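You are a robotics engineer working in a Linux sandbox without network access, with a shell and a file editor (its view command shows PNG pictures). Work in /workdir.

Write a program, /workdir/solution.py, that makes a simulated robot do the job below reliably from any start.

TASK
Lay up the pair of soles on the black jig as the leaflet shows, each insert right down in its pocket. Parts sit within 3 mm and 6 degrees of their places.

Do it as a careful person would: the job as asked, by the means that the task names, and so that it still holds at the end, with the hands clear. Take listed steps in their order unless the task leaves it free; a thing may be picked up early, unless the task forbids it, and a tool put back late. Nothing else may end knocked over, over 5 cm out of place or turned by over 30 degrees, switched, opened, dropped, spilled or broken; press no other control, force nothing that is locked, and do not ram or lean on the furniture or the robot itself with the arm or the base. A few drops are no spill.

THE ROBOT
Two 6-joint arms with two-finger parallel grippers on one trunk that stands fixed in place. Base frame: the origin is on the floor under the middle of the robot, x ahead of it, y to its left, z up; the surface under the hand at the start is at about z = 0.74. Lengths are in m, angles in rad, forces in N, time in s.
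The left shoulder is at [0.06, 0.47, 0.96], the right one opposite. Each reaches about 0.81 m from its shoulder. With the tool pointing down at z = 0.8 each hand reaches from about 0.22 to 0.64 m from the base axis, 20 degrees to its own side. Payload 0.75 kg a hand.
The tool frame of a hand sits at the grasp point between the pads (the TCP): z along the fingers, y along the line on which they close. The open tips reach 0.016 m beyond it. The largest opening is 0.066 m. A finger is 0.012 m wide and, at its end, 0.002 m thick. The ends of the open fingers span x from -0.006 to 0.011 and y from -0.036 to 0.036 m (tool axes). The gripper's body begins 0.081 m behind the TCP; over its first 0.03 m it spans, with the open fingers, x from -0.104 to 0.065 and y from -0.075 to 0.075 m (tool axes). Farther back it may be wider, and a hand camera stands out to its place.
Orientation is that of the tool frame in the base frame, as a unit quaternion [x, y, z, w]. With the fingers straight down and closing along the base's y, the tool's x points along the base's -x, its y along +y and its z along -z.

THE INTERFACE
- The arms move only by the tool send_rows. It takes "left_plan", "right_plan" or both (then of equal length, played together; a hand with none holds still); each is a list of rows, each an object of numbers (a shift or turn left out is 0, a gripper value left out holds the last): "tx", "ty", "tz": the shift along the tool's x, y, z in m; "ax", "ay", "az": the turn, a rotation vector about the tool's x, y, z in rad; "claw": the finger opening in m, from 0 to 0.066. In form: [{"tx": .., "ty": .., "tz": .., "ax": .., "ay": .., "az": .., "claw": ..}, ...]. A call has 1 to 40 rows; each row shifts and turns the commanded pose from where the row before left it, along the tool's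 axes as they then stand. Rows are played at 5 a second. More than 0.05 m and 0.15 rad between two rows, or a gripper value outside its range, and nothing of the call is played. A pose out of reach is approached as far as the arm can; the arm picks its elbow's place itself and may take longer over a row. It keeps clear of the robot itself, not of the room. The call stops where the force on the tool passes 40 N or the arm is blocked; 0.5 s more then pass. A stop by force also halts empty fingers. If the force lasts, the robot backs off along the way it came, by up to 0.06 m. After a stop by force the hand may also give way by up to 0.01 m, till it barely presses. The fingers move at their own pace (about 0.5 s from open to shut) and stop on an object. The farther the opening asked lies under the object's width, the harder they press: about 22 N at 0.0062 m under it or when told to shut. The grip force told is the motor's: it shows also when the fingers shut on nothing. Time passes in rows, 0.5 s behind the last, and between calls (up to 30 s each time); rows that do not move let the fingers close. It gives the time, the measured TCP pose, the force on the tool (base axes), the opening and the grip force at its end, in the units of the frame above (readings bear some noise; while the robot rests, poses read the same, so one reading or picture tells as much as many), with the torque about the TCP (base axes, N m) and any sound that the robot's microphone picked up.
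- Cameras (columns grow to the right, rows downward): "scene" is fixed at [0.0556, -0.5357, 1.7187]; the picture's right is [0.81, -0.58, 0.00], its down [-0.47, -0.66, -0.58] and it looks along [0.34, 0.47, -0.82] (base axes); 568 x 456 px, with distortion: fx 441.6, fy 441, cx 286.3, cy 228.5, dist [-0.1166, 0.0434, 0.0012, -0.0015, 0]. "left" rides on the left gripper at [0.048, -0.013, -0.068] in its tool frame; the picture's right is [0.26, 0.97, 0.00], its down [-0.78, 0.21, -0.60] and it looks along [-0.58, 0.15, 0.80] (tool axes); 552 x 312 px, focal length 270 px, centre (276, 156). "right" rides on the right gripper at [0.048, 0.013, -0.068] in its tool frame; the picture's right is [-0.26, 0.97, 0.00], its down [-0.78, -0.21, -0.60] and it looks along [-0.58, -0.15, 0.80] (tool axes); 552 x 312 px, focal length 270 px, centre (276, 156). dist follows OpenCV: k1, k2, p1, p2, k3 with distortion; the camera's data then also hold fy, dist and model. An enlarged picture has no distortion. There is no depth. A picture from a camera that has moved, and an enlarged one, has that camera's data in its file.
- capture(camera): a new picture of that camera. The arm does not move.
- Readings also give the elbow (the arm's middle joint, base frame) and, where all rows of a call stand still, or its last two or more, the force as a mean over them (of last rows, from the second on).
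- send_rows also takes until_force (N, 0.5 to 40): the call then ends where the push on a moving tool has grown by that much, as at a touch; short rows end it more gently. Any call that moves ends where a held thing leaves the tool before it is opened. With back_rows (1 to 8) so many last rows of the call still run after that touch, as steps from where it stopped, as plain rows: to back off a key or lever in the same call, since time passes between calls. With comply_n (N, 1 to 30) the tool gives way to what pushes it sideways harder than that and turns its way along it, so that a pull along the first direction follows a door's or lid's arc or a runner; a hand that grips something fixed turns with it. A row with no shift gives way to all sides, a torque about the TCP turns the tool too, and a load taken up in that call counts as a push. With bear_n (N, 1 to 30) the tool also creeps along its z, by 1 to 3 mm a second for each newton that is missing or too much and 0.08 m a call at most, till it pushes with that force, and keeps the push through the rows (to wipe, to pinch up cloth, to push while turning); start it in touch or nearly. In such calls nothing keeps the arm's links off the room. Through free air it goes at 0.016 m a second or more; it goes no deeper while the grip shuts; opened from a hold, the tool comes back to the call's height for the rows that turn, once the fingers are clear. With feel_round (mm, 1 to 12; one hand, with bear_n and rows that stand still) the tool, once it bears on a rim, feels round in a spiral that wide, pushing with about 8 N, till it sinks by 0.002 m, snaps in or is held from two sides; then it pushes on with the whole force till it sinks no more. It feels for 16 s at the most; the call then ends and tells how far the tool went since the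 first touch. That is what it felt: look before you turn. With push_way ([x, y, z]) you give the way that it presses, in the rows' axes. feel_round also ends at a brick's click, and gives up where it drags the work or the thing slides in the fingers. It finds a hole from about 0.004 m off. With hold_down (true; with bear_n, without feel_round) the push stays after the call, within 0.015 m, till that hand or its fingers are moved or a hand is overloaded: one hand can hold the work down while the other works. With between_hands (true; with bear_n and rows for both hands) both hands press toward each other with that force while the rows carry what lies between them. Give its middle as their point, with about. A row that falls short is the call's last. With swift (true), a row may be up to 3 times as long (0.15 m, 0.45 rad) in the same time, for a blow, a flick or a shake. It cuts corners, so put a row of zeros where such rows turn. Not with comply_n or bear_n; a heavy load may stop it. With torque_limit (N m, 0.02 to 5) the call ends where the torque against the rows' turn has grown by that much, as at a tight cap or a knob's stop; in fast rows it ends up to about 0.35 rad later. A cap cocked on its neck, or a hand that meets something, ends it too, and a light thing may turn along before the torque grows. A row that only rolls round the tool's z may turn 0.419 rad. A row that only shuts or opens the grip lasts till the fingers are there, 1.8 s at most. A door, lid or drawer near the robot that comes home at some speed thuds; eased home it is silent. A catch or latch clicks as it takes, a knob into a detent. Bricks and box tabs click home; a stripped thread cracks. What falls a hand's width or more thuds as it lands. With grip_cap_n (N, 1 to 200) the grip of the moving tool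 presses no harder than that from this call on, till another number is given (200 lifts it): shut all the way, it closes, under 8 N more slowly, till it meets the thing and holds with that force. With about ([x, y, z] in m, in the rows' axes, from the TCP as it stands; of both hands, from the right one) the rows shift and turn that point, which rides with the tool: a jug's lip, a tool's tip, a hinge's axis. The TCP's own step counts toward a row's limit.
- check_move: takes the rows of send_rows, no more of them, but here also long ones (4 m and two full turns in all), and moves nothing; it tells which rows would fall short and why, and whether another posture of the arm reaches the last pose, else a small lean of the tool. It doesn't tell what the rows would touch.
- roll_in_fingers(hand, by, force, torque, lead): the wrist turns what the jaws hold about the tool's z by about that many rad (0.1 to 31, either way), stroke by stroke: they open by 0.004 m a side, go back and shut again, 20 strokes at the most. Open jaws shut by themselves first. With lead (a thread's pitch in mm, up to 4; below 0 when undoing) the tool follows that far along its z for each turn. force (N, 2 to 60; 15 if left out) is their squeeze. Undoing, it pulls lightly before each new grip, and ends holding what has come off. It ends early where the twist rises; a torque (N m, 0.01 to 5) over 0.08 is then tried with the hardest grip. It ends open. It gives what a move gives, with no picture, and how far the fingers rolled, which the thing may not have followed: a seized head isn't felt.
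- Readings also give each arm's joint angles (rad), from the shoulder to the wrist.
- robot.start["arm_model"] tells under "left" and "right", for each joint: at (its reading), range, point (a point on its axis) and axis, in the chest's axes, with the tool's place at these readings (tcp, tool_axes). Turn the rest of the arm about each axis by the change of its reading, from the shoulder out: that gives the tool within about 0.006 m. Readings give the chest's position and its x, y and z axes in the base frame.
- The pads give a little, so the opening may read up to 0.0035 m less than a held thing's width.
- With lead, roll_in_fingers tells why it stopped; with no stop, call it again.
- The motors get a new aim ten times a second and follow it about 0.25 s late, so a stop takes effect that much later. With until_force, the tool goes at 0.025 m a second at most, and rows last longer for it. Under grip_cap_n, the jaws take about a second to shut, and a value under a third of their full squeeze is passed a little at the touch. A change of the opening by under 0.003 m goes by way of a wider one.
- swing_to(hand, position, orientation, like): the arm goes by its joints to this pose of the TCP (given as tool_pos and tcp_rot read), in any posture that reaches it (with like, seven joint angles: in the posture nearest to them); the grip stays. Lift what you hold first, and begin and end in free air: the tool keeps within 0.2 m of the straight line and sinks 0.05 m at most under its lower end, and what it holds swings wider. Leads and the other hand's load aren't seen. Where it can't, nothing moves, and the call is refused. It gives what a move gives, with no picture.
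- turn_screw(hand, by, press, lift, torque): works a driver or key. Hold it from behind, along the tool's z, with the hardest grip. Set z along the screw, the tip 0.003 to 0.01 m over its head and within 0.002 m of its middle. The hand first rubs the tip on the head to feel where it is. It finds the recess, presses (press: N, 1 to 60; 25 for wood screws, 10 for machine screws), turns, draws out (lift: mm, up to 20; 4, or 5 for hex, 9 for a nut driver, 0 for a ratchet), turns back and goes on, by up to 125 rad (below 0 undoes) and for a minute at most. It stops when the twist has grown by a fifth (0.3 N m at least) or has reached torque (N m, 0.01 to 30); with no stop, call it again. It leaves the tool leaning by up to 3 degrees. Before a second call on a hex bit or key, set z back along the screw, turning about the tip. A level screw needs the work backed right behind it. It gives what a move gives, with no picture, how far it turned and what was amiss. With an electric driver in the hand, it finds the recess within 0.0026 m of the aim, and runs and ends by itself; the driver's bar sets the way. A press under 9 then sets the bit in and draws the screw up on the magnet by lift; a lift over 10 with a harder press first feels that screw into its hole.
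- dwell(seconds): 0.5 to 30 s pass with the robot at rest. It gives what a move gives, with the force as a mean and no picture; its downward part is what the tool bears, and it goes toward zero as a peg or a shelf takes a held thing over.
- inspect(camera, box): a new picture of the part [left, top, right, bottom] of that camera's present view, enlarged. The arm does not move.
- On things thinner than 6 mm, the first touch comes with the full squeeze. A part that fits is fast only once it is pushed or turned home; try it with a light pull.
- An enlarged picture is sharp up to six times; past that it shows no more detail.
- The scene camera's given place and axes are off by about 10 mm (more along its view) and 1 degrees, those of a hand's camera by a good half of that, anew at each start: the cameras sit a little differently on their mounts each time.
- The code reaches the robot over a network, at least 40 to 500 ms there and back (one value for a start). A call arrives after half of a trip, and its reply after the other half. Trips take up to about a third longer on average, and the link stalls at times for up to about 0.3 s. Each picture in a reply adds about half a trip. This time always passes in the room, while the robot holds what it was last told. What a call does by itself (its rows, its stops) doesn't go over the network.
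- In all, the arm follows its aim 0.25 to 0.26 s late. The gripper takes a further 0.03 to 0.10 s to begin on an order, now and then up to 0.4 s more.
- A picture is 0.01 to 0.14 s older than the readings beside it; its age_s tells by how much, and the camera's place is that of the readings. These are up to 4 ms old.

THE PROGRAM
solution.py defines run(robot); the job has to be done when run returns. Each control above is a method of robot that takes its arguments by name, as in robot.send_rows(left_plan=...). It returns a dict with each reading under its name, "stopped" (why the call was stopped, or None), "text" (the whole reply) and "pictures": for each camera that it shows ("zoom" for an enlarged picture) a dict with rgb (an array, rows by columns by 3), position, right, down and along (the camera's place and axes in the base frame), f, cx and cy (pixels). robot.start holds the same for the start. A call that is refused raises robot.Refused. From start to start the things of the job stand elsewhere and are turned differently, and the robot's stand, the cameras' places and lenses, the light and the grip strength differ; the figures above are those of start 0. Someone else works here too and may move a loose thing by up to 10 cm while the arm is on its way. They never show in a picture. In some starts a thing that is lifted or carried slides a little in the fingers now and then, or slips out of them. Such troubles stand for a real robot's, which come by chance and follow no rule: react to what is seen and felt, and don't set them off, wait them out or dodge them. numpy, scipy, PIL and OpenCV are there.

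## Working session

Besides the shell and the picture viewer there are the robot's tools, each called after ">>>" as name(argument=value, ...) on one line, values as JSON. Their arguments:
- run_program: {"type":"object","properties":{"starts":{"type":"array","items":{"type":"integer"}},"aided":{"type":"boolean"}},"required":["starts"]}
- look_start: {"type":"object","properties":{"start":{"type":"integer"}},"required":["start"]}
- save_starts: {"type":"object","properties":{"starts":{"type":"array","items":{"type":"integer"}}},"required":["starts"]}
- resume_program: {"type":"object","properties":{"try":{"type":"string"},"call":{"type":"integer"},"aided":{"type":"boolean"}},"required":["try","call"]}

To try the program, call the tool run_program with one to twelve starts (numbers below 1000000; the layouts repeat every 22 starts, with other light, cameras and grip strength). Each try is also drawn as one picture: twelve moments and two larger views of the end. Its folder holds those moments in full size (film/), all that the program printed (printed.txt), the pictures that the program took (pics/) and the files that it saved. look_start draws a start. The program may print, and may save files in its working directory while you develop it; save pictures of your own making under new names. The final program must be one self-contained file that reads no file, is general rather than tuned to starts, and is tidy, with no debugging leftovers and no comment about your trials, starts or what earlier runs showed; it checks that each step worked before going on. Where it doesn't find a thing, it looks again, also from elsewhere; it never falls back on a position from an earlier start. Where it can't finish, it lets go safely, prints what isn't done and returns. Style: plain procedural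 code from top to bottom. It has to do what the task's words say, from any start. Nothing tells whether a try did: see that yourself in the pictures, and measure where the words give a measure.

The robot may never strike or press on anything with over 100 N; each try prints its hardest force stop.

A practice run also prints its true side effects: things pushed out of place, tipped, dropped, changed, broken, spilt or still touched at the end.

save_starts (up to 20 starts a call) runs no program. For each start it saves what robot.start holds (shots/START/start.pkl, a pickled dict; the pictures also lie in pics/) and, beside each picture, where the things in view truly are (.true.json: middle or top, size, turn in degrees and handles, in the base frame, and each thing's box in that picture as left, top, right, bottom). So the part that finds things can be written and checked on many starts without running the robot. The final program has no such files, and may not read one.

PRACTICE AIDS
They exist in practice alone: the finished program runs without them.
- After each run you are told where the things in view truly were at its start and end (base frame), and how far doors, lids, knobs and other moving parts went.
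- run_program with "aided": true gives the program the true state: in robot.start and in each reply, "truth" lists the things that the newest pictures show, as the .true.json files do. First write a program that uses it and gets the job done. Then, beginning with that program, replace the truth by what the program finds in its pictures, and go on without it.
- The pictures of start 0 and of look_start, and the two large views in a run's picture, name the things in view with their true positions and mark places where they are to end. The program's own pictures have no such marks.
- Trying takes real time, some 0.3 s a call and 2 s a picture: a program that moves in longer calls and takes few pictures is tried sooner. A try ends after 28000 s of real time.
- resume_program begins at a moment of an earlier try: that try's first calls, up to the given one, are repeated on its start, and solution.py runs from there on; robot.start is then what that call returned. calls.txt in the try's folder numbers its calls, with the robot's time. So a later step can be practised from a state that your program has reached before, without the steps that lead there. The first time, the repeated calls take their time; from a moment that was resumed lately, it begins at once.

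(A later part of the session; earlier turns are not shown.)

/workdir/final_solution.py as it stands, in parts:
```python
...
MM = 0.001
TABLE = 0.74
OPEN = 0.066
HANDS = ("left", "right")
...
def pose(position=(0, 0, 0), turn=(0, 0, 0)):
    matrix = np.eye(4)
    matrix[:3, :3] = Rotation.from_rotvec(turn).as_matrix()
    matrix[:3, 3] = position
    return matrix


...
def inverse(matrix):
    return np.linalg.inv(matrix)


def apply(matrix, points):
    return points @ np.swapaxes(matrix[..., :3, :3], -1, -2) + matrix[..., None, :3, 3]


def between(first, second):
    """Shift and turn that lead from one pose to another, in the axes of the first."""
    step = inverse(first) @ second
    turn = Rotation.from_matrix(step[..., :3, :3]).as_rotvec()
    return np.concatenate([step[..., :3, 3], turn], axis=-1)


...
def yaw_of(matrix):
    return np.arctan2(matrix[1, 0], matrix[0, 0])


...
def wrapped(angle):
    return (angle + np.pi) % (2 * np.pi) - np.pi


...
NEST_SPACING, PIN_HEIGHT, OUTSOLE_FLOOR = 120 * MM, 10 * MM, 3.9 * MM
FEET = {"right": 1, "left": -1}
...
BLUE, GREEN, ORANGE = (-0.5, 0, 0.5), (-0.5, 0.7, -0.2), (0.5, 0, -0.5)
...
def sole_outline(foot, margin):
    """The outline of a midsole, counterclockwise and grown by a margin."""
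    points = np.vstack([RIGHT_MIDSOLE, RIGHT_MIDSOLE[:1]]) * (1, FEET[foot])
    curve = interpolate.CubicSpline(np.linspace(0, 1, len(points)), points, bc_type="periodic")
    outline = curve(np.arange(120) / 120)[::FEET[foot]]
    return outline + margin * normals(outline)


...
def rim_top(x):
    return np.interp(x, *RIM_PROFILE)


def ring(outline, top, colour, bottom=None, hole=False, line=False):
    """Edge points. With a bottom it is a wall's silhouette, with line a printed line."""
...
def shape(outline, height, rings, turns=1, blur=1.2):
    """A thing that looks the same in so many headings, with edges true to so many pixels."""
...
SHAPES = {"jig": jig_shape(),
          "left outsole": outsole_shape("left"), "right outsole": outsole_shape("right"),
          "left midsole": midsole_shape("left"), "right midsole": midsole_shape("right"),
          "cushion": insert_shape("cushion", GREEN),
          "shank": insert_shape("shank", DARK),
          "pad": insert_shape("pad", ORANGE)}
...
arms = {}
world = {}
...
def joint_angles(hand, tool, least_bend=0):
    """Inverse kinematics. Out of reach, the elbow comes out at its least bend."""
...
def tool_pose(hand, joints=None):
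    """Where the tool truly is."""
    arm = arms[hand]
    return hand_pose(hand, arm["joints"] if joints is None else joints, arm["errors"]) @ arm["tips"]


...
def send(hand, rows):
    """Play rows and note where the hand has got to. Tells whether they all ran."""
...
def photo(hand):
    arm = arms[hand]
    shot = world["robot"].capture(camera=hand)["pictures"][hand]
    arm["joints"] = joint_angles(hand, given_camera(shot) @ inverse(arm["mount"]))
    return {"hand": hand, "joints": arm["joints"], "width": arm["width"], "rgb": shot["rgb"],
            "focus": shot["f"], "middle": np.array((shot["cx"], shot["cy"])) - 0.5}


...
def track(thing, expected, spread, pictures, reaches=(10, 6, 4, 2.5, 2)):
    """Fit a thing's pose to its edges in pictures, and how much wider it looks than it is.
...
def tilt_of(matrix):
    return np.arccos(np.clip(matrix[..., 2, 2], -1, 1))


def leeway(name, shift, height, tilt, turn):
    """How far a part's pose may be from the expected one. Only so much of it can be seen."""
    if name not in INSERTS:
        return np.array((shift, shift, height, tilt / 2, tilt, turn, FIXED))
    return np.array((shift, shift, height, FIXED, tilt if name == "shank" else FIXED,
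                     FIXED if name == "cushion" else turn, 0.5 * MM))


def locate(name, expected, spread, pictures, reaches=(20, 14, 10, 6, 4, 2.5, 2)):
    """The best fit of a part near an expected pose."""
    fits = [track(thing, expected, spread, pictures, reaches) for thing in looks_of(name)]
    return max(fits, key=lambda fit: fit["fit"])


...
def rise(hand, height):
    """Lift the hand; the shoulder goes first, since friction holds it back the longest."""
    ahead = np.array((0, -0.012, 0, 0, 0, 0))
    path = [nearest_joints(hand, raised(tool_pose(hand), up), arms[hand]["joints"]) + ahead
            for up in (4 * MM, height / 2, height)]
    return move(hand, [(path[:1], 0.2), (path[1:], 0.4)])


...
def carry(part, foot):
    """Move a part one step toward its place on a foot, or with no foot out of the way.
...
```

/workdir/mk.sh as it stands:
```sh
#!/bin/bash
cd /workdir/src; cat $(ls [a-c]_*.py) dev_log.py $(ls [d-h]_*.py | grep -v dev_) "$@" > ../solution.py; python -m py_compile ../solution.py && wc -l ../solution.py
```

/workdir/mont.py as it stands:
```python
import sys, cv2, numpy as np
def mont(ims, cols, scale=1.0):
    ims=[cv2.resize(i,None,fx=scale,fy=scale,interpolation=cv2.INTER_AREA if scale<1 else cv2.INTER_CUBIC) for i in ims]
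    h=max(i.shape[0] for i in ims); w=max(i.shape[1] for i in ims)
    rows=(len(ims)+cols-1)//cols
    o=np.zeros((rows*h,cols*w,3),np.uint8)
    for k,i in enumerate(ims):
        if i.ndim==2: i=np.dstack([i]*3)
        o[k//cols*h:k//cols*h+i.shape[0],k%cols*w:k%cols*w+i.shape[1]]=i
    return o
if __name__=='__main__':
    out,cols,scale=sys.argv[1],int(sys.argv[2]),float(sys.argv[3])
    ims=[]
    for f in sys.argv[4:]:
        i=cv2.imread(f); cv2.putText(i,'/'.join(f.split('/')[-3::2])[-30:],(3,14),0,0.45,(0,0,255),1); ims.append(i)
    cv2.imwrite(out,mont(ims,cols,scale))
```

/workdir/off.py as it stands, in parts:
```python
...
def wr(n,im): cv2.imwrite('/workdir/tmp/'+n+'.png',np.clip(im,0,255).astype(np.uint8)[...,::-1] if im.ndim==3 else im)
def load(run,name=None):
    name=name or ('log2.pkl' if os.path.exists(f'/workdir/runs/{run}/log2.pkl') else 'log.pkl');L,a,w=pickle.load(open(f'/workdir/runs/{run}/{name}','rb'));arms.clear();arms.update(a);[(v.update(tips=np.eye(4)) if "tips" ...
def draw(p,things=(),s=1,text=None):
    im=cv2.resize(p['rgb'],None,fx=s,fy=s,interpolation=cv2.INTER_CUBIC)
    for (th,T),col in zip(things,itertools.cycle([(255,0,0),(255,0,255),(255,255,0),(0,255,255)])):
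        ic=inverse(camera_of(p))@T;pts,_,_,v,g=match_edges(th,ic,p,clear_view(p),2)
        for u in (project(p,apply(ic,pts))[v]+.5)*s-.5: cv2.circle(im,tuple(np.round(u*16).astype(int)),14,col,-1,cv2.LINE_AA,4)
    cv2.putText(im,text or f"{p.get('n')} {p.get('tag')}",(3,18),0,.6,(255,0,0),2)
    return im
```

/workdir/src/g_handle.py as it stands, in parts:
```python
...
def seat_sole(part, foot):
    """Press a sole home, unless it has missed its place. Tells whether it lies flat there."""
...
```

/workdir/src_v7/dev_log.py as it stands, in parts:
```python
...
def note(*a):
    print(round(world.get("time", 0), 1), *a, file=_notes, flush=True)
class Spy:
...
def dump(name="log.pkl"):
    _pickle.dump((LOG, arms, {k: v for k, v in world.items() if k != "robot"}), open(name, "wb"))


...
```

>>> resume_program(try="028_start45", call=322, aided=true)

```text
start 45: the program ran to its end; ended at 664 s after 1 calls; force stops 0; side effects: none; picture: runs/029_start45/film.png
truly, at the start (base frame, m): left-foot outsole middle [0.549, 0.171, 0.749], turned 3.0 degrees; left-foot midsole middle [0.534, -0.284, 0.752], turned -171.0 degrees; heel cushion middle [0.377, 0.202, 0.746], turned 44.0 degrees; arch shank middle [0.454, -0.094, 0.755], turned 48.0 degrees; forefoot pad middle [0.317, -0.27, 0.744], turned -128.0 degrees; right-foot outsole middle [0.467, 0.391, 0.749], turned 162.0 degrees; right-foot midsole middle [0.556, -0.455, 0.752], turned 5.0 degrees; heel cushion middle [0.299, 0.184, 0.746], turned 137.0 degrees; arch shank middle [0.312, -0.195, 0.743], turned 81.0 degrees; forefoot pad middle [0.343, -0.435, 0.744], turned 43.0 degrees; shank rest middle [0.298, -0.11, 0.745], turned -90.0 degrees
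truly, at the end (base frame, m): left-foot outsole middle [0.5, -0.037, 0.772], turned -3.0 degrees; left-foot midsole middle [0.534, -0.284, 0.752], turned -171.0 degrees; heel cushion middle [0.377, 0.202, 0.746], turned 44.0 degrees; arch shank middle [0.449, -0.226, 0.743], turned 13.0 degrees; forefoot pad middle [0.317, -0.27, 0.744], turned -128.0 degrees; right-foot outsole middle [0.481, -0.111, 0.761], turned 0.0 degrees; right-foot midsole middle [0.556, -0.455, 0.752], turned 5.0 degrees; heel cushion middle [0.299, 0.184, 0.746], turned 137.0 degrees; arch shank middle [0.312, -0.195, 0.743], turned 81.0 degrees; forefoot pad middle [0.343, -0.435, 0.744], turned 43.0 degrees; shank rest middle [0.298, 0.01, 0.745], turned -90.0 degrees; shank rest middle [0.298, -0.11, 0.745], turned -90.0 degrees; leaflet middle [0.804, -0.073, 0.873], turned -92.0 degrees
time_s: 663.0
left_tool_pos: [0.4192, 0.0068, 0.7759]
left_tcp_rot: [0.978, -0.007, 0.205, 0.019]
left_ft_force: [11.1, -17.6, -6.2]
left_mean force: [10.93, -17.61, -7.17]
left_torque: [0.25, 0.12, 0.13]
left_width: 0.0
left_grip_force: 25.8
left_joint angles: [1.021, 0.888, 0.0, 1.183, -0.44, 0.857, -1.878]
left_elbow: [0.1995, 0.24, 1.1039]
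right_tool_pos: [0.3345, -0.3828, 0.9856]
right_tcp_rot: [0.997, -0.003, 0.078, 0.011]
right_ft_force: [-0.1, 0.4, 0.1]
right_mean force: [0.09, 0.42, -0.32]
right_torque: [0.01, 0.0, 0.02]
right_width: 0.0659
right_grip_force: 0.1
right_joint angles: [0.36, -0.288, 0.0, 2.135, -0.082, 1.157, -2.749]
right_elbow: [0.0334, -0.4799, 1.2632]
left joints allow a turn about the tool's z of: [1.047, -4.887]
chest position: [-0.0, 0.0001, 0.96]
chest axes: [[1.0, 0.0, 0.0], [0.0, 1.0, 0.0], [0.0, 0.0, 1.0]]
tool [0.4239 0.0283 0.7708] tips 0.755830890287859
[{'name': 'left-foot outsole', 'centre': [0.5, -0.037, 0.772], 'size': [0.228, 0.081, 0.019], 'yaw': -3.0, 'tilt': 4, 'foot_top_z': [0.76, 0.784]}]
```

```bash
cd /workdir && cat > t51.py <<'EOF'
# collect first 'insert' pictures of soles with pre-grasp grip, for offline study
from off import *
import glob
out=[]
for d in sorted(glob.glob('runs/02[2-7]_start*')):
    if not os.path.exists(d+'/log.pkl') or d.startswith('runs/025'): continue
    try: L=load(d[5:])
    except Exception as e: print(d,e); continue
    if 'jig' not in world: continue
    far=world['jig'][0,3]>0.505
    items=[];last=None
    for i,p in enumerate(L):
        if p['tag']=='insert' and p['load'] and 'sole' in p['load']['name'] and L[i-1]['tag']!='insert' and i+1<len(L) and L[i+1]['tag']=='insert':
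            items.append((L[i-2],L[i-1],p,L[i+1]))
    cnt={}
    keep=[]
    for it in items:
        n=it[2]['load']['name'];cnt[n]=cnt.get(n,0)+1
        if cnt[n]<=3: keep.append(it)
    out.append((d,far,{h:dict(a) for h,a in arms.items()},world['jig'],keep))
    print(d,len(keep),world['jig'][:2,3],round(yaw_of(world['jig']),3))
pickle.dump(out,open('tmp/held.pkl','wb'))
EOF
python t51.py; ls -la tmp/held.pkl
```

```text
runs/022_start1 4 [ 0.4793 -0.0424] 0.018
runs/022_start2 4 [ 0.5339 -0.0479] 0.006
runs/022_start3 5 [ 0.5376 -0.062 ] -0.018
runs/022_start5 6 [ 0.4839 -0.0492] 0.002
runs/023_start10 4 [ 0.4724 -0.0487] -0.003
runs/023_start4 4 [ 0.5348 -0.0541] -0.012
runs/023_start5 4 [ 0.4838 -0.0495] 0.002
runs/023_start9 6 [ 0.5303 -0.0497] 0.0
runs/024_start22 7 [ 0.4824 -0.0515] -0.007
runs/024_start24 4 [ 0.5332 -0.0479] 0.008
runs/024_start25 6 [ 0.5387 -0.0616] -0.02
runs/024_start6 5 [ 0.4824 -0.0434] 0.013
runs/024_start7 0 [ 0.5305 -0.0523] -0.003
runs/024_start8 6 [ 0.5334 -0.0462] 0.005
runs/026_start10 8 [ 0.472 -0.051] -0.004
runs/026_start25 5 [ 0.5385 -0.0606] -0.018
runs/026_start7 5 [ 0.5292 -0.0532] -0.004
runs/026_start9 6 [ 0.5311 -0.0492] 0.001
runs/027_start44 4 [ 0.4818 -0.0533] -0.009
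runs/027_start45 5 [ 0.4806 -0.0431] 0.017
runs/027_start46 5 [ 0.5334 -0.0466] 0.008
runs/027_start47 5 [ 0.5388 -0.0626] -0.021
runs/027_start48 6 [ 0.5332 -0.0551] -0.014
runs/027_start49 6 [ 0.4841 -0.0505] 0.001
-rw-r--r-- 1 agent agent 249742611 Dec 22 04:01 tmp/held.pkl
```

```bash
cd /workdir && cat > t52.py <<'EOF'
from off import *
D=pickle.load(open('tmp/held.pkl','rb'))
def variant(foot, wall):
    outer, inner = sole_outline(foot, 3.6 * MM), sole_outline(foot, 0.45 * MM)
    top = rim_top(outer[:, 0])
    rings={'o':ring(outer, top + 0.4 * MM, BLUE),'i':ring(inner, top - 0.4 * MM, BLUE, hole=True),
      'w':ring(inner, top - 0.4 * MM, BLUE, bottom=OUTSOLE_FLOOR, hole=True),
      'W':ring(outer, top + 0.4 * MM, BLUE, bottom=1.5*MM)}
    return shape(outer, top + 1.5 * MM, [rings[k] for k in wall])
V={k:{f:variant(f,k) for f in FEET} for k in ('oi','ow','oiw','Ww')}
res={}
for d,far,A,jig,keep in D:
    arms.clear();arms.update(A)
    T=jig@inverse(pose((0.4815+0.05*far,-0.05,TABLE)))
    for a,b,p,q in keep:
        name=p['load']['name'];foot,kind=name.split()
        t=[t for t in p['truth'] if t['name']==name.replace(' ','-foot ')]
        if not t: continue
        c=apply(T,np.array([t[0]['centre']]))[0];h=0.009 if kind=='outsole' else 0.012
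        def err(P): return np.r_[(apply(P,np.array([(0,0,h)]))[0]-c)*1000, np.degrees(wrapped(yaw_of(P)-yaw_of(T))) - t[0]['yaw'], np.degrees(tilt_of(P))-t[0]['tilt']]
        held=tool_pose(p['hand'],p['joints'])@inverse(p['load']['grip'])
        res.setdefault((kind,'prior'),[]).append(np.r_[err(held),1])
        for k in (V if kind=='outsole' else ['m']):
            th=V[k][foot] if kind=='outsole' else SHAPES[name]
            f=track(th,held,leeway(name,0.005,0.001,0.06,0.1),[p],(20,14,10,6,4,2.5,2))
            res.setdefault((kind,k),[]).append(np.r_[err(f['pose']),f['fit']])
            f=track(th,held,leeway(name,0.002,0.0005,0.02,0.03),[p],(10,6,4,2.5,2))
            res.setdefault((kind,k+' tight'),[]).append(np.r_[err(f['pose']),f['fit']])
for k,v in res.items():
    v=np.array(v);print(k,len(v),'med',np.round(np.median(v,0),2),'mad',np.round(1.48*np.median(np.abs(v-np.median(v,0)),0),2),'p90',np.round(np.percentile(np.abs(v),90,axis=0),2))
EOF
python t52.py
```

```text
('outsole', 'prior') 71 med [ 0.32 -0.9  -0.56 -0.11  0.06  1.  ] mad [1.5  2.43 0.83 0.35 0.6  0.  ] p90 [2.45 2.72 1.54 0.82 1.04 1.  ]
('outsole', 'oi') 71 med [ 0.33 -0.34 -0.43  0.02  0.28  0.86] mad [0.63 1.22 0.6  0.42 0.78 0.09] p90 [1.2  1.45 1.16 0.54 0.95 0.97]
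('outsole', 'oi tight') 71 med [ 0.27 -0.54 -0.44 -0.04  0.35  0.86] mad [0.7  1.13 0.69 0.37 0.71 0.1 ] p90 [1.15 1.52 1.35 0.61 1.07 0.97]
('outsole', 'ow') 71 med [ 0.6  -0.5  -0.29 -0.02  0.66  0.94] mad [0.51 1.28 0.72 0.43 0.68 0.05] p90 [1.45 1.51 1.19 0.58 1.33 0.98]
('outsole', 'ow tight') 71 med [ 0.55 -0.54 -0.58 -0.02  0.22  0.93] mad [0.54 1.38 0.76 0.35 0.5  0.06] p90 [1.34 1.55 1.39 0.45 0.96 0.98]
('outsole', 'oiw') 71 med [ 0.65 -0.37 -0.06 -0.04  0.28  0.88] mad [0.44 1.17 0.68 0.41 0.68 0.05] p90 [1.39 1.41 0.94 0.46 1.28 0.93]
('outsole', 'oiw tight') 71 med [ 0.63 -0.36 -0.26 -0.05  0.18  0.87] mad [0.43 1.25 0.61 0.37 0.52 0.07] p90 [1.43 1.44 1.12 0.59 0.9  0.93]
('outsole', 'Ww') 71 med [ 0.6  -0.5  -0.29 -0.02  0.66  0.94] mad [0.51 1.28 0.72 0.43 0.68 0.05] p90 [1.45 1.51 1.19 0.58 1.33 0.98]
('outsole', 'Ww tight') 71 med [ 0.55 -0.54 -0.58 -0.02  0.22  0.93] mad [0.54 1.38 0.76 0.35 0.5  0.06] p90 [1.34 1.55 1.39 0.45 0.96 0.98]
('midsole', 'prior') 49 med [ 0.13  0.8   0.32 -0.14  0.13  1.  ] mad [1.11 1.4  1.01 0.56 0.29 0.  ] p90 [1.92 2.3  1.33 1.11 0.62 1.  ]
('midsole', 'm') 49 med [0.67 0.17 0.47 0.   0.14 0.89] mad [0.39 1.09 0.53 0.24 0.6  0.06] p90 [0.98 1.26 1.12 0.45 0.75 0.95]
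('midsole', 'm tight') 49 med [0.67 0.16 0.35 0.02 0.1  0.88] mad [0.39 1.04 0.73 0.26 0.5  0.06] p90 [0.98 1.28 1.22 0.49 0.65 0.95]
```

```bash
cd /workdir && sed -i 's/0.4815+0.05/0.482+0.05/; s/np.array(\[(0,0,h)\])/np.array([(-0.00045,-0.0008*FEET[foot],h)])/' t52.py && python t52.py
```

```text
('outsole', 'prior') 71 med [ 0.38 -0.32 -0.55 -0.11  0.06  1.  ] mad [1.51 1.32 0.82 0.35 0.6  0.  ] p90 [2.42 1.92 1.52 0.82 1.04 1.  ]
('outsole', 'oi') 71 med [ 0.39  0.   -0.43  0.02  0.28  0.86] mad [0.62 0.39 0.59 0.42 0.78 0.09] p90 [1.23 0.75 1.15 0.54 0.95 0.97]
('outsole', 'oi tight') 71 med [ 0.31 -0.02 -0.43 -0.04  0.35  0.86] mad [0.7  0.45 0.7  0.37 0.71 0.1 ] p90 [1.18 0.85 1.34 0.61 1.07 0.97]
('outsole', 'ow') 71 med [ 0.65 -0.04 -0.27 -0.02  0.66  0.94] mad [0.5  0.37 0.71 0.43 0.68 0.05] p90 [1.5  0.74 1.16 0.58 1.33 0.98]
('outsole', 'ow tight') 71 med [ 0.6  -0.02 -0.57 -0.02  0.22  0.93] mad [0.53 0.47 0.8  0.35 0.5  0.06] p90 [1.38 0.75 1.39 0.45 0.96 0.98]
('outsole', 'oiw') 71 med [ 0.7   0.04 -0.04 -0.04  0.28  0.88] mad [0.43 0.37 0.67 0.41 0.68 0.05] p90 [1.43 0.68 0.91 0.46 1.28 0.93]
('outsole', 'oiw tight') 71 med [ 0.68  0.01 -0.27 -0.05  0.18  0.87] mad [0.42 0.43 0.64 0.37 0.52 0.07] p90 [1.48 0.75 1.11 0.59 0.9  0.93]
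('outsole', 'Ww') 71 med [ 0.65 -0.04 -0.27 -0.02  0.66  0.94] mad [0.5  0.37 0.71 0.43 0.68 0.05] p90 [1.5  0.74 1.16 0.58 1.33 0.98]
('outsole', 'Ww tight') 71 med [ 0.6  -0.02 -0.57 -0.02  0.22  0.93] mad [0.53 0.47 0.8  0.35 0.5  0.06] p90 [1.38 0.75 1.39 0.45 0.96 0.98]
('midsole', 'prior') 49 med [ 0.18  0.57  0.33 -0.14  0.13  1.  ] mad [1.09 0.85 1.02 0.56 0.29 0.  ] p90 [1.97 1.95 1.31 1.11 0.62 1.  ]
('midsole', 'm') 49 med [0.72 0.17 0.48 0.   0.14 0.89] mad [0.38 0.52 0.52 0.24 0.6  0.06] p90 [1.02 0.66 1.11 0.45 0.75 0.95]
('midsole', 'm tight') 49 med [0.74 0.18 0.35 0.02 0.1  0.88] mad [0.38 0.53 0.74 0.26 0.5  0.06] p90 [1.03 0.66 1.22 0.49 0.65 0.95]
```

```bash
cd /workdir && cat > src/x11.py <<'EOF'


def resume(robot, path):
    spy = Spy(robot)
    a, w = _pickle.load(open(path, 'rb'))
    arms.update(a); world.update(w); world["robot"] = spy
    for hand in HANDS:
        tool = pose(robot.start[hand + "_tool_pos"], Rotation.from_quat(robot.start[hand + "_tcp_rot"]).as_rotvec())
        arms[hand]["joints"] = arms[hand]["aim"] = joint_angles(hand, tool)
        arms[hand]["width"] = robot.start[hand + "_width"]
    return spy
def probe(label, hand, name):
    p = photo(hand)
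    t = [t for t in p["truth"] if t["name"] == name.replace(" ", "-foot ")]
    note("    PROBE", label, tool_pose(hand)[:3, 3] * 1000, "aim", (tool_pose(hand, arms[hand]["aim"]) - tool_pose(hand))[:3, 3] * 1000, t and [t[0].get(k) for k in ("centre", "yaw", "tilt", "foot_top_z")])
_let_go = let_go
def let_go(hand, height=0.03):
    arm = arms[hand]
    if world["tag"] != "insert" or not arm["load"]:
        return _let_go(hand, height)
    name = arm["load"]["name"]
    probe("held", hand, name)
    send(hand, [{"claw": OPEN}, {"tx": 0.0}])
    arm["load"] = None
    probe("open", hand, name)
    rise(hand, height)
    probe("risen", hand, name)
def run(robot):
    resume(robot, '/workdir/runs/027_start47/state255.pkl' if robot.start["time_s"] > 550 else '/workdir/runs/027_start45/state197.pkl')
    part = [p for p in world["parts"] if p["name"] == "left outsole"][0]
    try:
        for _ in range(3):
            note("TRIAL")
            for _ in range(3):
                if part["pose"] is not None and carry(part, "left"):
                    break
            seat_sole(part, "left")
    finally:
        dump()
EOF
./mk.sh x11.py
```

```text
1932 ../solution.py
```

>>> resume_program(try="027_start45", call=197, aided=true)

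```text
start 45: the program ran to its end; ended at 660 s after 151 calls; force stops 0; side effects: none; picture: runs/030_start45/film.png
truly, at the start (base frame, m): left-foot outsole middle [0.549, 0.171, 0.749], turned 3.0 degrees; left-foot midsole middle [0.534, -0.284, 0.752], turned -171.0 degrees; heel cushion middle [0.377, 0.202, 0.746], turned 44.0 degrees; arch shank middle [0.454, -0.094, 0.755], turned 48.0 degrees; forefoot pad middle [0.317, -0.27, 0.744], turned -128.0 degrees; right-foot outsole middle [0.467, 0.391, 0.749], turned 162.0 degrees; right-foot midsole middle [0.556, -0.455, 0.752], turned 5.0 degrees; heel cushion middle [0.299, 0.184, 0.746], turned 137.0 degrees; arch shank middle [0.312, -0.195, 0.743], turned 81.0 degrees; forefoot pad middle [0.343, -0.435, 0.744], turned 43.0 degrees; shank rest middle [0.298, -0.11, 0.745], turned -90.0 degrees
truly, at the end (base frame, m): left-foot outsole middle [0.485, 0.009, 0.765], turned 1.0 degrees; left-foot midsole middle [0.534, -0.284, 0.752], turned -171.0 degrees; heel cushion middle [0.377, 0.202, 0.746], turned 44.0 degrees; arch shank middle [0.449, -0.226, 0.743], turned 13.0 degrees; forefoot pad middle [0.317, -0.27, 0.744], turned -128.0 degrees; right-foot outsole middle [0.481, -0.111, 0.761], turned 0.0 degrees; right-foot midsole middle [0.556, -0.455, 0.752], turned 5.0 degrees; heel cushion middle [0.299, 0.184, 0.746], turned 137.0 degrees; arch shank middle [0.312, -0.195, 0.743], turned 81.0 degrees; forefoot pad middle [0.343, -0.435, 0.744], turned 43.0 degrees; shank rest middle [0.298, 0.01, 0.745], turned -90.0 degrees; shank rest middle [0.298, -0.11, 0.745], turned -90.0 degrees; leaflet middle [0.804, -0.073, 0.873], turned -92.0 degrees
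```

```bash
cd /workdir; grep -E "TRIAL|PROBE|CHECK|  in |  over|gripped|held fit" runs/030_start45/notes.txt | sed -E "s/'foot_top_z.*//" | cut -c1-200
```

```text
435.3 TRIAL
450.2   gripped [-1.0978  0.7903 -1.7348] width 57.0 of 56.4
455.0   held fit 0.81 seen 0.35 [-1.2936  1.4224  0.3105 -4.4484  9.1101  3.8521]
458.5   held fit 0.89 seen 0.34 [ 0.4609 -0.0237  0.1957 -2.0288 -2.4734 -0.8464]
463.7   over [-1.0556  2.9999  9.3522  9.0823  9.2312  1.95  ]
468.0   held fit 0.91 seen 0.34 [0.0166 0.0365 0.0466 1.9223 0.5674 0.8249]
476.0   over [ -0.543   -0.167   11.0905 -10.6252  -4.6999   2.8378]
477.8   in [ -0.1746  -0.4682   2.4391 -14.6424  -5.591    4.3395] depth 0.0
477.8     PROBE held [442.2723  21.7971 770.6807] aim [-5.347   0.452  -5.2204] [[0.483, 0.01, 0.765], 0.0, 2, [0.752, 0.778]]
479.6     PROBE open [441.5267  22.2801 767.4372] aim [-4.6014 -0.031  -1.9769] [[0.483, 0.01, 0.765], 0.0, 2, [0.752, 0.778]]
482.0     PROBE risen [443.1107  24.9297 786.0312] aim [-0.5416 -4.2576 18.4515] [[0.483, 0.01, 0.765], 0.0, 2, [0.752, 0.778]]
488.4   CHECK left outsole False side 2.2 up 6.1 mean 4.0 {'centre': [0.483, 0.01, 0.765], 'yaw': 0.0, 'tilt': 2, 
506.9   CHECK left outsole True side 2.7 up 5.6 mean 3.7 {'centre': [0.484, 0.01, 0.765], 'yaw': 0.0, 'tilt': 2, 
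506.9 TRIAL
522.1   gripped [-1.1798  0.3601 -0.8244] width 56.8 of 56.4
526.4   held fit 0.85 seen 0.38 [ -1.9282   1.3842  -0.3977  -4.409  -29.2872  15.0353]
530.1   held fit 0.95 seen 0.38 [-0.1524 -0.0479 -0.1733 -6.5894  2.6392  0.6607]
535.4   over [-0.0881 -0.5993 10.7848  3.3485  4.2963  1.0547]
537.2   in [-0.7543 -0.3378  2.3435  5.5594  6.2428  1.6812] depth 0.0
537.2     PROBE held [443.8178  21.7432 774.7531] aim [-3.9446 -2.1038 -2.7401] [[0.484, 0.01, 0.765], 0.0, 2, [0.752, 0.778]]
538.8     PROBE open [444.515   20.0649 773.6384] aim [-4.6417 -0.4255 -1.6254] [[0.484, 0.01, 0.765], 0.0, 2, [0.751, 0.778]]
541.2     PROBE risen [446.2942  22.908  792.5024] aim [-0.7614 -4.3763 18.2309] [[0.484, 0.01, 0.765], 0.0, 2, [0.751, 0.778]]
547.6   CHECK left outsole False side 2.7 up 7.0 mean 4.7 {'centre': [0.484, 0.01, 0.765], 'yaw': 0.0, 'tilt': 2, 
566.1   CHECK left outsole True side 3.4 up 7.2 mean 4.8 {'centre': [0.484, 0.009, 0.765], 'yaw': 0.0, 'tilt': 2, 
566.1 TRIAL
582.0   gripped [ 0.3477  0.2536 -1.3306] width 57.5 of 56.4
586.3   held fit 0.86 seen 0.38 [ -1.8631   0.8854  -0.6641 -11.7123 -21.7024   2.2377]
590.0   held fit 0.93 seen 0.38 [ -0.0771  -0.0793  -0.1897 -10.9096   4.1254   0.6778]
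595.1   over [-1.4619  2.3483 10.1815  8.1199 11.2316  0.2051]
599.4   held fit 0.96 seen 0.38 [ 0.0078 -0.0003 -0.0834 -5.7193  3.5543  0.2971]
606.0   over [ 0.8289 -0.8296 13.874   0.7944  2.3784 -0.5806]
610.3   held fit 0.96 seen 0.37 [-0.0131 -0.0003 -0.0536 -1.4446  2.4443  0.6055]
618.1   over [-0.8601  0.5861  8.4122 -4.3465 -0.6206 -8.6066]
622.1   held fit 0.96 seen 0.38 [ 0.0769 -0.0072 -0.0724 -2.7254  1.9106  0.6406]
628.5   over [ 0.149   0.2895 11.5909  6.4807  6.8811  3.2255]
630.3   in [ 0.4191 -1.1243  3.1504  3.1859 -0.583   3.0142] depth 0.0
630.3     PROBE held [445.9158  20.2276 774.7909] aim [-4.3803 -1.0521 -2.8443] [[0.485, 0.009, 0.766], 0.0, 2, [0.752, 0.78]]
632.3     PROBE open [446.7915  17.7214 774.7715] aim [-5.256   1.4541 -2.8249] [[0.485, 0.009, 0.765], 0.0, 2, [0.751, 0.779]]
634.8     PROBE risen [447.9441  19.321  792.9513] aim [-0.1572 -3.1308 18.9461] [[0.485, 0.009, 0.765], 0.0, 2, [0.751, 0.779]]
641.2   CHECK left outsole False side 3.5 up 7.3 mean 4.5 {'centre': [0.485, 0.009, 0.765], 'yaw': 0.0, 'tilt': 2, 
659.4   CHECK left outsole True side 3.9 up 7.1 mean 4.4 {'centre': [0.485, 0.009, 0.765], 'yaw': 1.0, 'tilt': 2, 
```

```bash
cd /workdir && cat > t53.py <<'EOF'
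exec(open('t52.py').read().split("res={}")[0])
ims=[]
for d,far,A,jig,keep in D:
    arms.clear();arms.update(A)
    T=jig@inverse(pose((0.4825+0.05*far,-0.05,TABLE)))
    for a,b,p,q in keep:
        name=p['load']['name'];foot,kind=name.split()
        if kind!='outsole' or not any(k in d for k in ('start45','start47','026_start9','start22','026_start10')): continue
        held=tool_pose(p['hand'],p['joints'])@inverse(p['load']['grip'])
        s=''
        for k in ('prior','oi','oiw'):
          grip=p['load']['grip']
          for pic in (p,q):
            t=[t for t in pic['truth'] if t['name']==name.replace(' ','-foot ')]
            c=apply(T,np.array([t[0]['centre']]))[0];h=0.009
            tp=tool_pose(pic['hand'],pic['joints']);P=tp@inverse(grip);fit=1
            if k!='prior':
                f=track(V[k][foot],P,leeway(name,0.005,0.001,0.06,0.1),[pic],(20,14,10,6,4,2.5,2));P=f['pose'];fit=f['fit'];grip=inverse(P)@tp
            e=(apply(P,np.array([(-0.00045,-0.0008*FEET[foot],h)]))[0]-c)*1000
            if pic is q: s+=f' {k} {np.round(e,1)} {fit:.2f}'
          if k!='prior' and d.endswith(('45','47')) and foot=='left' and p is [x[2] for x in keep if x[2]['load']['name']==name][0]: ims.append(draw(q,[(V[k][foot],P)],s=1.5))
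        print(d[5:],name,p['hand'],s)
wr('m',np.vstack([np.hstack(ims[i:i+2]) for i in range(0,len(ims)-1,2)]))
EOF
python t53.py
```

```text
024_start22 right outsole right  prior [ 1.6  0.2 -0.1] 1.00 oi [ 0.1 -0.1 -0.3] 0.94 oiw [ 0.9 -0.1 -0. ] 0.85
024_start22 right outsole right  prior [ 1.8  1.6 -0.3] 1.00 oi [ 1.1  0.3 -0.5] 0.97 oiw [ 1.8  0.3 -0.3] 0.86
024_start22 right outsole right  prior [1.  1.8 0.3] 1.00 oi [ 0.6 -0.2 -0. ] 0.94 oiw [ 1.5 -0.1  0.2] 0.87
024_start22 left outsole left  prior [-2.  -1.2 -0.6] 1.00 oi [ 0.5  0.1 -0.4] 0.94 oiw [ 1.   0.1 -0. ] 0.88
024_start22 left outsole left  prior [-2.  -0.6 -1.8] 1.00 oi [ 0.6  0.4 -1.5] 0.94 oiw [ 1.2  0.4 -1.2] 0.89
026_start10 right outsole right  prior [0.  0.1 0.1] 1.00 oi [0.9 0.6 0. ] 1.00 oiw [0.5 0.6 0.5] 0.95
026_start10 left outsole left  prior [ 1.1 -1.6 -0.2] 1.00 oi [ 0.6 -0.5 -0.5] 0.92 oiw [ 0.8 -0.4  0.3] 0.75
026_start10 left outsole left  prior [ 0.9 -1.6 -0.5] 1.00 oi [ 1.  -0.  -0.3] 0.97 oiw [ 1.5 -0.   0.3] 0.78
026_start10 left outsole right  prior [-1.2  1.2 -1.2] 1.00 oi [-0.1  1.3 -0.6] 0.96 oiw [1.  1.1 1.1] 0.90
026_start9 right outsole right  prior [-0.2  1.7 -0.2] 1.00 oi [ 0.5  0.4 -0. ] 0.97 oiw [1.2 0.4 0.4] 0.89
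026_start9 left outsole left  prior [ 1.  -0.7 -1.6] 1.00 oi [ 0.7 -0.3 -0.9] 0.95 oiw [ 1.1 -0.3 -0.6] 0.92
026_start9 left outsole left  prior [ 1.4 -1.7 -0.5] 1.00 oi [ 0.9 -0.3 -0.2] 0.93 oiw [ 1.  -0.3 -0.1] 0.92
026_start9 left outsole left  prior [ 1.7 -1.3  0.1] 1.00 oi [ 0.9 -0.2  0.1] 0.94 oiw [ 1.2 -0.2  0.3] 0.94
027_start45 right outsole right  prior [ 1.8 -0.   0.5] 1.00 oi [ 1.4 -0.9  0.6] 1.00 oiw [ 0.9 -1.   0.6] 0.97
027_start45 right outsole right  prior [-0.3 -0.9  0.1] 1.00 oi [ 0.6 -0.3 -1. ] 0.88 oiw [ 1.6 -0.4 -0. ] 0.83
027_start45 left outsole left  prior [ 2.9 -1.5 -0.7] 1.00 oi [ 0.6 -0.7 -0.3] 0.94 oiw [ 1.  -0.7 -0.1] 0.92
027_start45 left outsole left  prior [ 2.6 -1.5  0.1] 1.00 oi [ 0.6 -0.1  0. ] 0.92 oiw [ 1.2 -0.1  0.3] 0.90
027_start45 left outsole left  prior [ 1.6 -1.9 -0.4] 1.00 oi [-0.  -0.6 -0.5] 0.98 oiw [ 0.5 -0.6 -0.2] 0.92
027_start47 right outsole right  prior [ 1.6 -1.1 -0.1] 1.00 oi [ 0.9 -0.3 -0.1] 1.00 oiw [ 0.1 -0.3  0.2] 0.99
027_start47 right outsole right  prior [-0.   1.  -0.7] 1.00 oi [ 0.3  0.5 -0.8] 1.00 oiw [1.2 0.4 0.2] 0.93
027_start47 left outsole left  prior [-2.6  0.1  5.1] 1.00 oi [1.1 0.7 1.3] 0.64 oiw [-0.7  0.7 -0.5] 0.85
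027_start47 left outsole left  prior [-0.8 -1.4 -0.9] 1.00 oi [-0.4  1.  -1.3] 0.80 oiw [-0.3  1.  -1.2] 0.91
027_start47 left outsole left  prior [-0.6 -1.6 -1.5] 1.00 oi [-0.1  0.1 -1.6] 0.82 oiw [-0.   0.  -1.4] 0.93
```

```bash
cd /workdir && cat > t54.py <<'EOF'
from off import *
L=load('030_start45')
jig=world['jig'];print(jig[:3,3],yaw_of(jig),world['board']['pose'][:3,3],yaw_of(world['board']['pose']))
T=jig@inverse(pose((0.4825,-0.05,TABLE)))
name='left outsole';foot='left';ims=[]
nest=jig@pose((0,0.06,0.012))
for p in L:
    t=[t for t in p['truth'] if t['name']==name.replace(' ','-foot ')]
    if not t: continue
    c=apply(T,np.array([t[0]['centre']]))[0]
    cen=lambda P: np.round((apply(P,np.array([(-0.00045,0.0008,0.009)]))[0]-c)*1000,1)
    s=''
    if p['load']:
        held=tool_pose(p['hand'],p['joints'])@inverse(p['load']['grip'])
        f=locate(name,held,leeway(name,0.005,0.001,0.06,0.1),[p])
        s=f"held {cen(held)} fit {cen(f['pose'])} {f['fit']:.2f} rel nest {np.round(between(nest,f['pose'])*1000,1)}"
        if f['pose'][2,3]<0.76: ims.append(draw(p,[(SHAPES[name],f['pose']),(SHAPES['jig'],jig)],s=1.5))
    elif p['tag']=='check':
        f=locate(name,nest,leeway(name,0.02,0.008,0.15,0.3),[p]);s=f"fit {cen(f['pose'])} {f['fit']:.2f} rel nest {np.round(between(nest,f['pose'])*1000,1)}"
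        if len(ims)==1: ims.append(draw(p,[(SHAPES[name],f['pose']),(SHAPES['jig'],jig)],s=1.5))
    print(p['n'],p['tag'],t[0]['centre'],s)
wr('m',np.vstack([np.hstack(ims[i:i+2]) for i in range(0,len(ims)-1,2)]))
EOF
python t54.py
```

```text
[ 0.4806 -0.0431  0.74  ] 0.01699551943555745 [ 0.4813 -0.043   0.74  ] 0.01746672575123325
3 take far [0.549, 0.171, 0.749] 
5 take near [0.549, 0.171, 0.749] 
14 insert [0.478, 0.095, 0.817] held [ 1.8 -1.8 -0.9] fit [ 0.6 -0.3 -0.5] 0.81 rel nest [-3.7 84.1 55.5 27.4 22.7  1.8]
16 insert [0.495, 0.01, 0.801] held [-0.1 -0.  -0.8] fit [ 0.4 -0.  -0.6] 0.89 rel nest [13.4 -0.8 39.4  1.1 -8.   0.3]
22 insert [0.494, 0.012, 0.794] held [ 0.1  0.  -0.1] fit [ 0.1  0.1 -0.1] 0.91 rel nest [12.   1.4 32.9 17.4  1.   7. ]
29 insert [0.483, 0.01, 0.765] held [ 1.2 -0.6 -1.2] fit [ 1.1 -0.6 -1. ] 0.93 rel nest [  2.2  -1.5   3.   -9.5 -16.1   6.1]
31 insert [0.483, 0.01, 0.765] 
33 insert [0.483, 0.01, 0.765] 
36 check [0.483, 0.01, 0.765] fit [ 1.5 -0.1  0. ] 0.99 rel nest [  2.6  -1.    4.1 -12.6 -18.    6.2]
38 check [0.483, 0.01, 0.765] fit [ 1.1 -0.1 -0.5] 0.99 rel nest [  2.2  -0.8   3.5  15.9 -13.    5.8]
47 check [0.484, 0.01, 0.765] fit [ 0.9 -0.4  0.3] 1.00 rel nest [  3.   -1.3   4.3  -6.1 -16.3   7.2]
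49 check [0.484, 0.01, 0.765] fit [ 0.  -0.5 -0.9] 1.00 rel nest [  2.1  -1.2   3.1   8.9 -14.1   7.4]
51 take far [0.484, 0.01, 0.765] 
53 take near [0.484, 0.01, 0.765] 
62 insert [0.479, 0.093, 0.818] held [ 2.5 -0.9  0. ] fit [ 0.3  0.4 -0.3] 0.85 rel nest [ -2.6  82.8  56.7  21.4 -17.9  19.7]
64 insert [0.495, 0.011, 0.801] held [ 0.2 -0.4 -0.6] fit [ 0.1 -0.4 -0.8] 0.95 rel nest [13.  -0.2 39.2  0.2 -2.   7.1]
69 insert [0.484, 0.01, 0.765] held [-0.2 -0.6 -1.1] fit [ 0.3 -0.6 -0.6] 0.95 rel nest [  2.4  -1.3   3.4   6.4 -18.5   2.9]
71 insert [0.484, 0.01, 0.765] 
73 insert [0.484, 0.01, 0.765] 
76 check [0.484, 0.01, 0.765] fit [ 1.2 -0.3  0.2] 0.99 rel nest [  3.3  -1.3   4.3 -17.8 -18.7   2.7]
78 check [0.484, 0.01, 0.765] fit [ 0.6 -0.  -0.4] 1.00 rel nest [  2.7  -0.8   3.6   2.  -15.1   2.6]
87 check [0.484, 0.009, 0.765] fit [1.2 0.3 0. ] 0.98 rel nest [  3.4  -1.7   4.1 -19.7 -18.9   7. ]
89 check [0.484, 0.009, 0.765] fit [ 0.8  0.6 -0.1] 0.99 rel nest [  2.9  -1.2   3.9  -0.8 -16.1   7.2]
91 take far [0.484, 0.009, 0.765] 
93 take near [0.484, 0.009, 0.765] 
102 insert [0.479, 0.094, 0.818] held [ 2.9 -1.3  0.4] fit [ 0.8 -0.3 -0.2] 0.86 rel nest [-2.2 83.  56.7 14.8 -8.3  8.8]
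104 insert [0.495, 0.011, 0.8] held [ 0.4 -0.6  0.1] fit [ 0.4 -0.6 -0.1] 0.93 rel nest [13.4 -0.5 38.9 -7.2 -4.6  7.1]
110 insert [0.494, 0.012, 0.795] held [ 0.9 -0.1 -0.3] fit [ 1.  -0.  -0.4] 0.96 rel nest [12.9  1.2 33.6  7.5  2.7  5.5]
117 insert [0.492, 0.013, 0.79] held [ 1.   0.4 -0.3] fit [ 1.1  0.4 -0.4] 0.96 rel nest [10.9  2.7 28.6 15.6  7.8  7.1]
125 insert [0.495, 0.012, 0.796] held [ 0.2 -0.4 -0.4] fit [ 0.3 -0.4 -0.5] 0.96 rel nest [13.2  0.9 34.5  5.8  0.9  6.9]
131 insert [0.485, 0.009, 0.766] held [ 0.1 -0.7 -1.3] fit [ 0.1 -0.7 -0.9] 0.98 rel nest [  3.2  -2.4   4.1   9.5 -24.5   3.6]
133 insert [0.485, 0.009, 0.765] 
135 insert [0.485, 0.009, 0.765] 
138 check [0.485, 0.009, 0.765] fit [0.7 0.3 0.9] 0.99 rel nest [  3.9  -1.7   4.9 -24.7 -21.3   6.9]
140 check [0.485, 0.009, 0.765] fit [ 0.3  0.2 -0.2] 0.99 rel nest [  3.4  -1.6   3.8  -6.3 -15.8   6.7]
149 check [0.485, 0.009, 0.765] fit [0.9 0.2 0.5] 0.99 rel nest [  4.1  -1.8   4.5 -24.9 -21.4   9. ]
151 check [0.485, 0.009, 0.765] fit [ 0.5  0.1 -0. ] 0.99 rel nest [  3.6  -1.6   4.    5.2 -17.    8.9]
```

```bash
cd /workdir && grep -E "TRIAL|seat fit|plan|  in |  over|PROBE held" runs/030_start45/notes.txt | cut -c1-170; python - <<'EOF'
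import pickle
a,w=pickle.load(open('/workdir/runs/027_start45/state197.pkl','rb'))
print(w['board']['pose'],w['jig'])
EOF
cat runs/030_start45/calls.txt | sed -n '220,232p'
```

```text
435.3 TRIAL
435.3 plan left outsole left cost 0.0 take 0.0 hold -32 0.04 lean 0.42 True [0.4799 0.0168 0.752 ] 0.02
458.5   seat fit 0.83 seen 0.23 [ 0.1304  0.2298 -0.0001 -0.      0.      1.0681]
463.7   over [-1.0556  2.9999  9.3522  9.0823  9.2312  1.95  ]
468.0   seat fit 0.83 seen 0.22 [ 0.1965 -0.0769 -0.0001 -0.     -0.      0.0032]
476.0   over [ -0.543   -0.167   11.0905 -10.6252  -4.6999   2.8378]
477.8   in [ -0.1746  -0.4682   2.4391 -14.6424  -5.591    4.3395] depth 0.0
477.8     PROBE held [442.2723  21.7971 770.6807] aim [-5.347   0.452  -5.2204] [[0.483, 0.01, 0.765], 0.0, 2, [0.752, 0.778]]
506.9 TRIAL
506.9 plan left outsole left cost 0.0 take 0.0 hold -32 0.04 lean 0.42 True [0.4802 0.0169 0.752 ] 0.02
530.1   seat fit 0.79 seen 0.25 [ 0.0334  0.2699 -0.0001 -0.      0.      0.2339]
535.4   over [-0.0881 -0.5993 10.7848  3.3485  4.2963  1.0547]
537.2   in [-0.7543 -0.3378  2.3435  5.5594  6.2428  1.6812] depth 0.0
537.2     PROBE held [443.8178  21.7432 774.7531] aim [-3.9446 -2.1038 -2.7401] [[0.484, 0.01, 0.765], 0.0, 2, [0.752, 0.778]]
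566.1 TRIAL
566.1 plan left outsole left cost 0.0 take 0.0 hold -32 0.04 lean 0.42 True [0.4802 0.0172 0.752 ] 0.02
590.0   seat fit 0.78 seen 0.26 [-0.0241 -0.131  -0.0001 -0.      0.     -0.5447]
595.1   over [-1.4619  2.3483 10.1815  8.1199 11.2316  0.2051]
599.4   seat fit 0.83 seen 0.24 [-0.1086  0.0683 -0.0002  0.      0.      0.8941]
606.0   over [ 0.8289 -0.8296 13.874   0.7944  2.3784 -0.5806]
610.3   seat fit 0.89 seen 0.23 [ 0.036  -0.0419 -0.0002 -0.     -0.      0.2684]
618.1   over [-0.8601  0.5861  8.4122 -4.3465 -0.6206 -8.6066]
622.1   seat fit 0.81 seen 0.25 [ 0.1667 -0.0755 -0.0002 -0.     -0.     -0.6713]
628.5   over [ 0.149   0.2895 11.5909  6.4807  6.8811  3.2255]
630.3   in [ 0.4191 -1.1243  3.1504  3.1859 -0.583   3.0142] depth 0.0
630.3     PROBE held [445.9158  20.2276 774.7909] aim [-4.3803 -1.0521 -2.8443] [[0.485, 0.009, 0.766], 0.0, 2, [0.752, 0.78]]
[[ 9.99868539e-01 -1.62143317e-02  1.50827623e-09  4.80903120e-01]
 [ 1.62143317e-02  9.99868539e-01 -1.65217092e-09 -4.32093676e-02]
 [-1.48128910e-09  1.67640942e-09  1.00000000e+00  7.39999812e-01]
 [ 0.00000000e+00  0.00000000e+00  0.00000000e+00  1.00000000e+00]] [[ 0.99985558 -0.0169947   0.          0.48060399]
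 [ 0.0169947   0.99985558  0.         -0.04306339]
 [ 0.          0.          1.          0.74      ]
 [ 0.          0.          0.          1.        ]]
220 470.3 s send_rows
221 471.8 s send_rows
222 473.2 s send_rows
223 474.6 s send_rows
224 476.0 s send_rows
225 477.8 s send_rows
226 478.1 s capture
227 479.6 s send_rows
228 479.9 s capture
229 482.0 s send_rows
230 482.3 s capture
231 484.4 s send_rows
232 486.0 s send_rows
```

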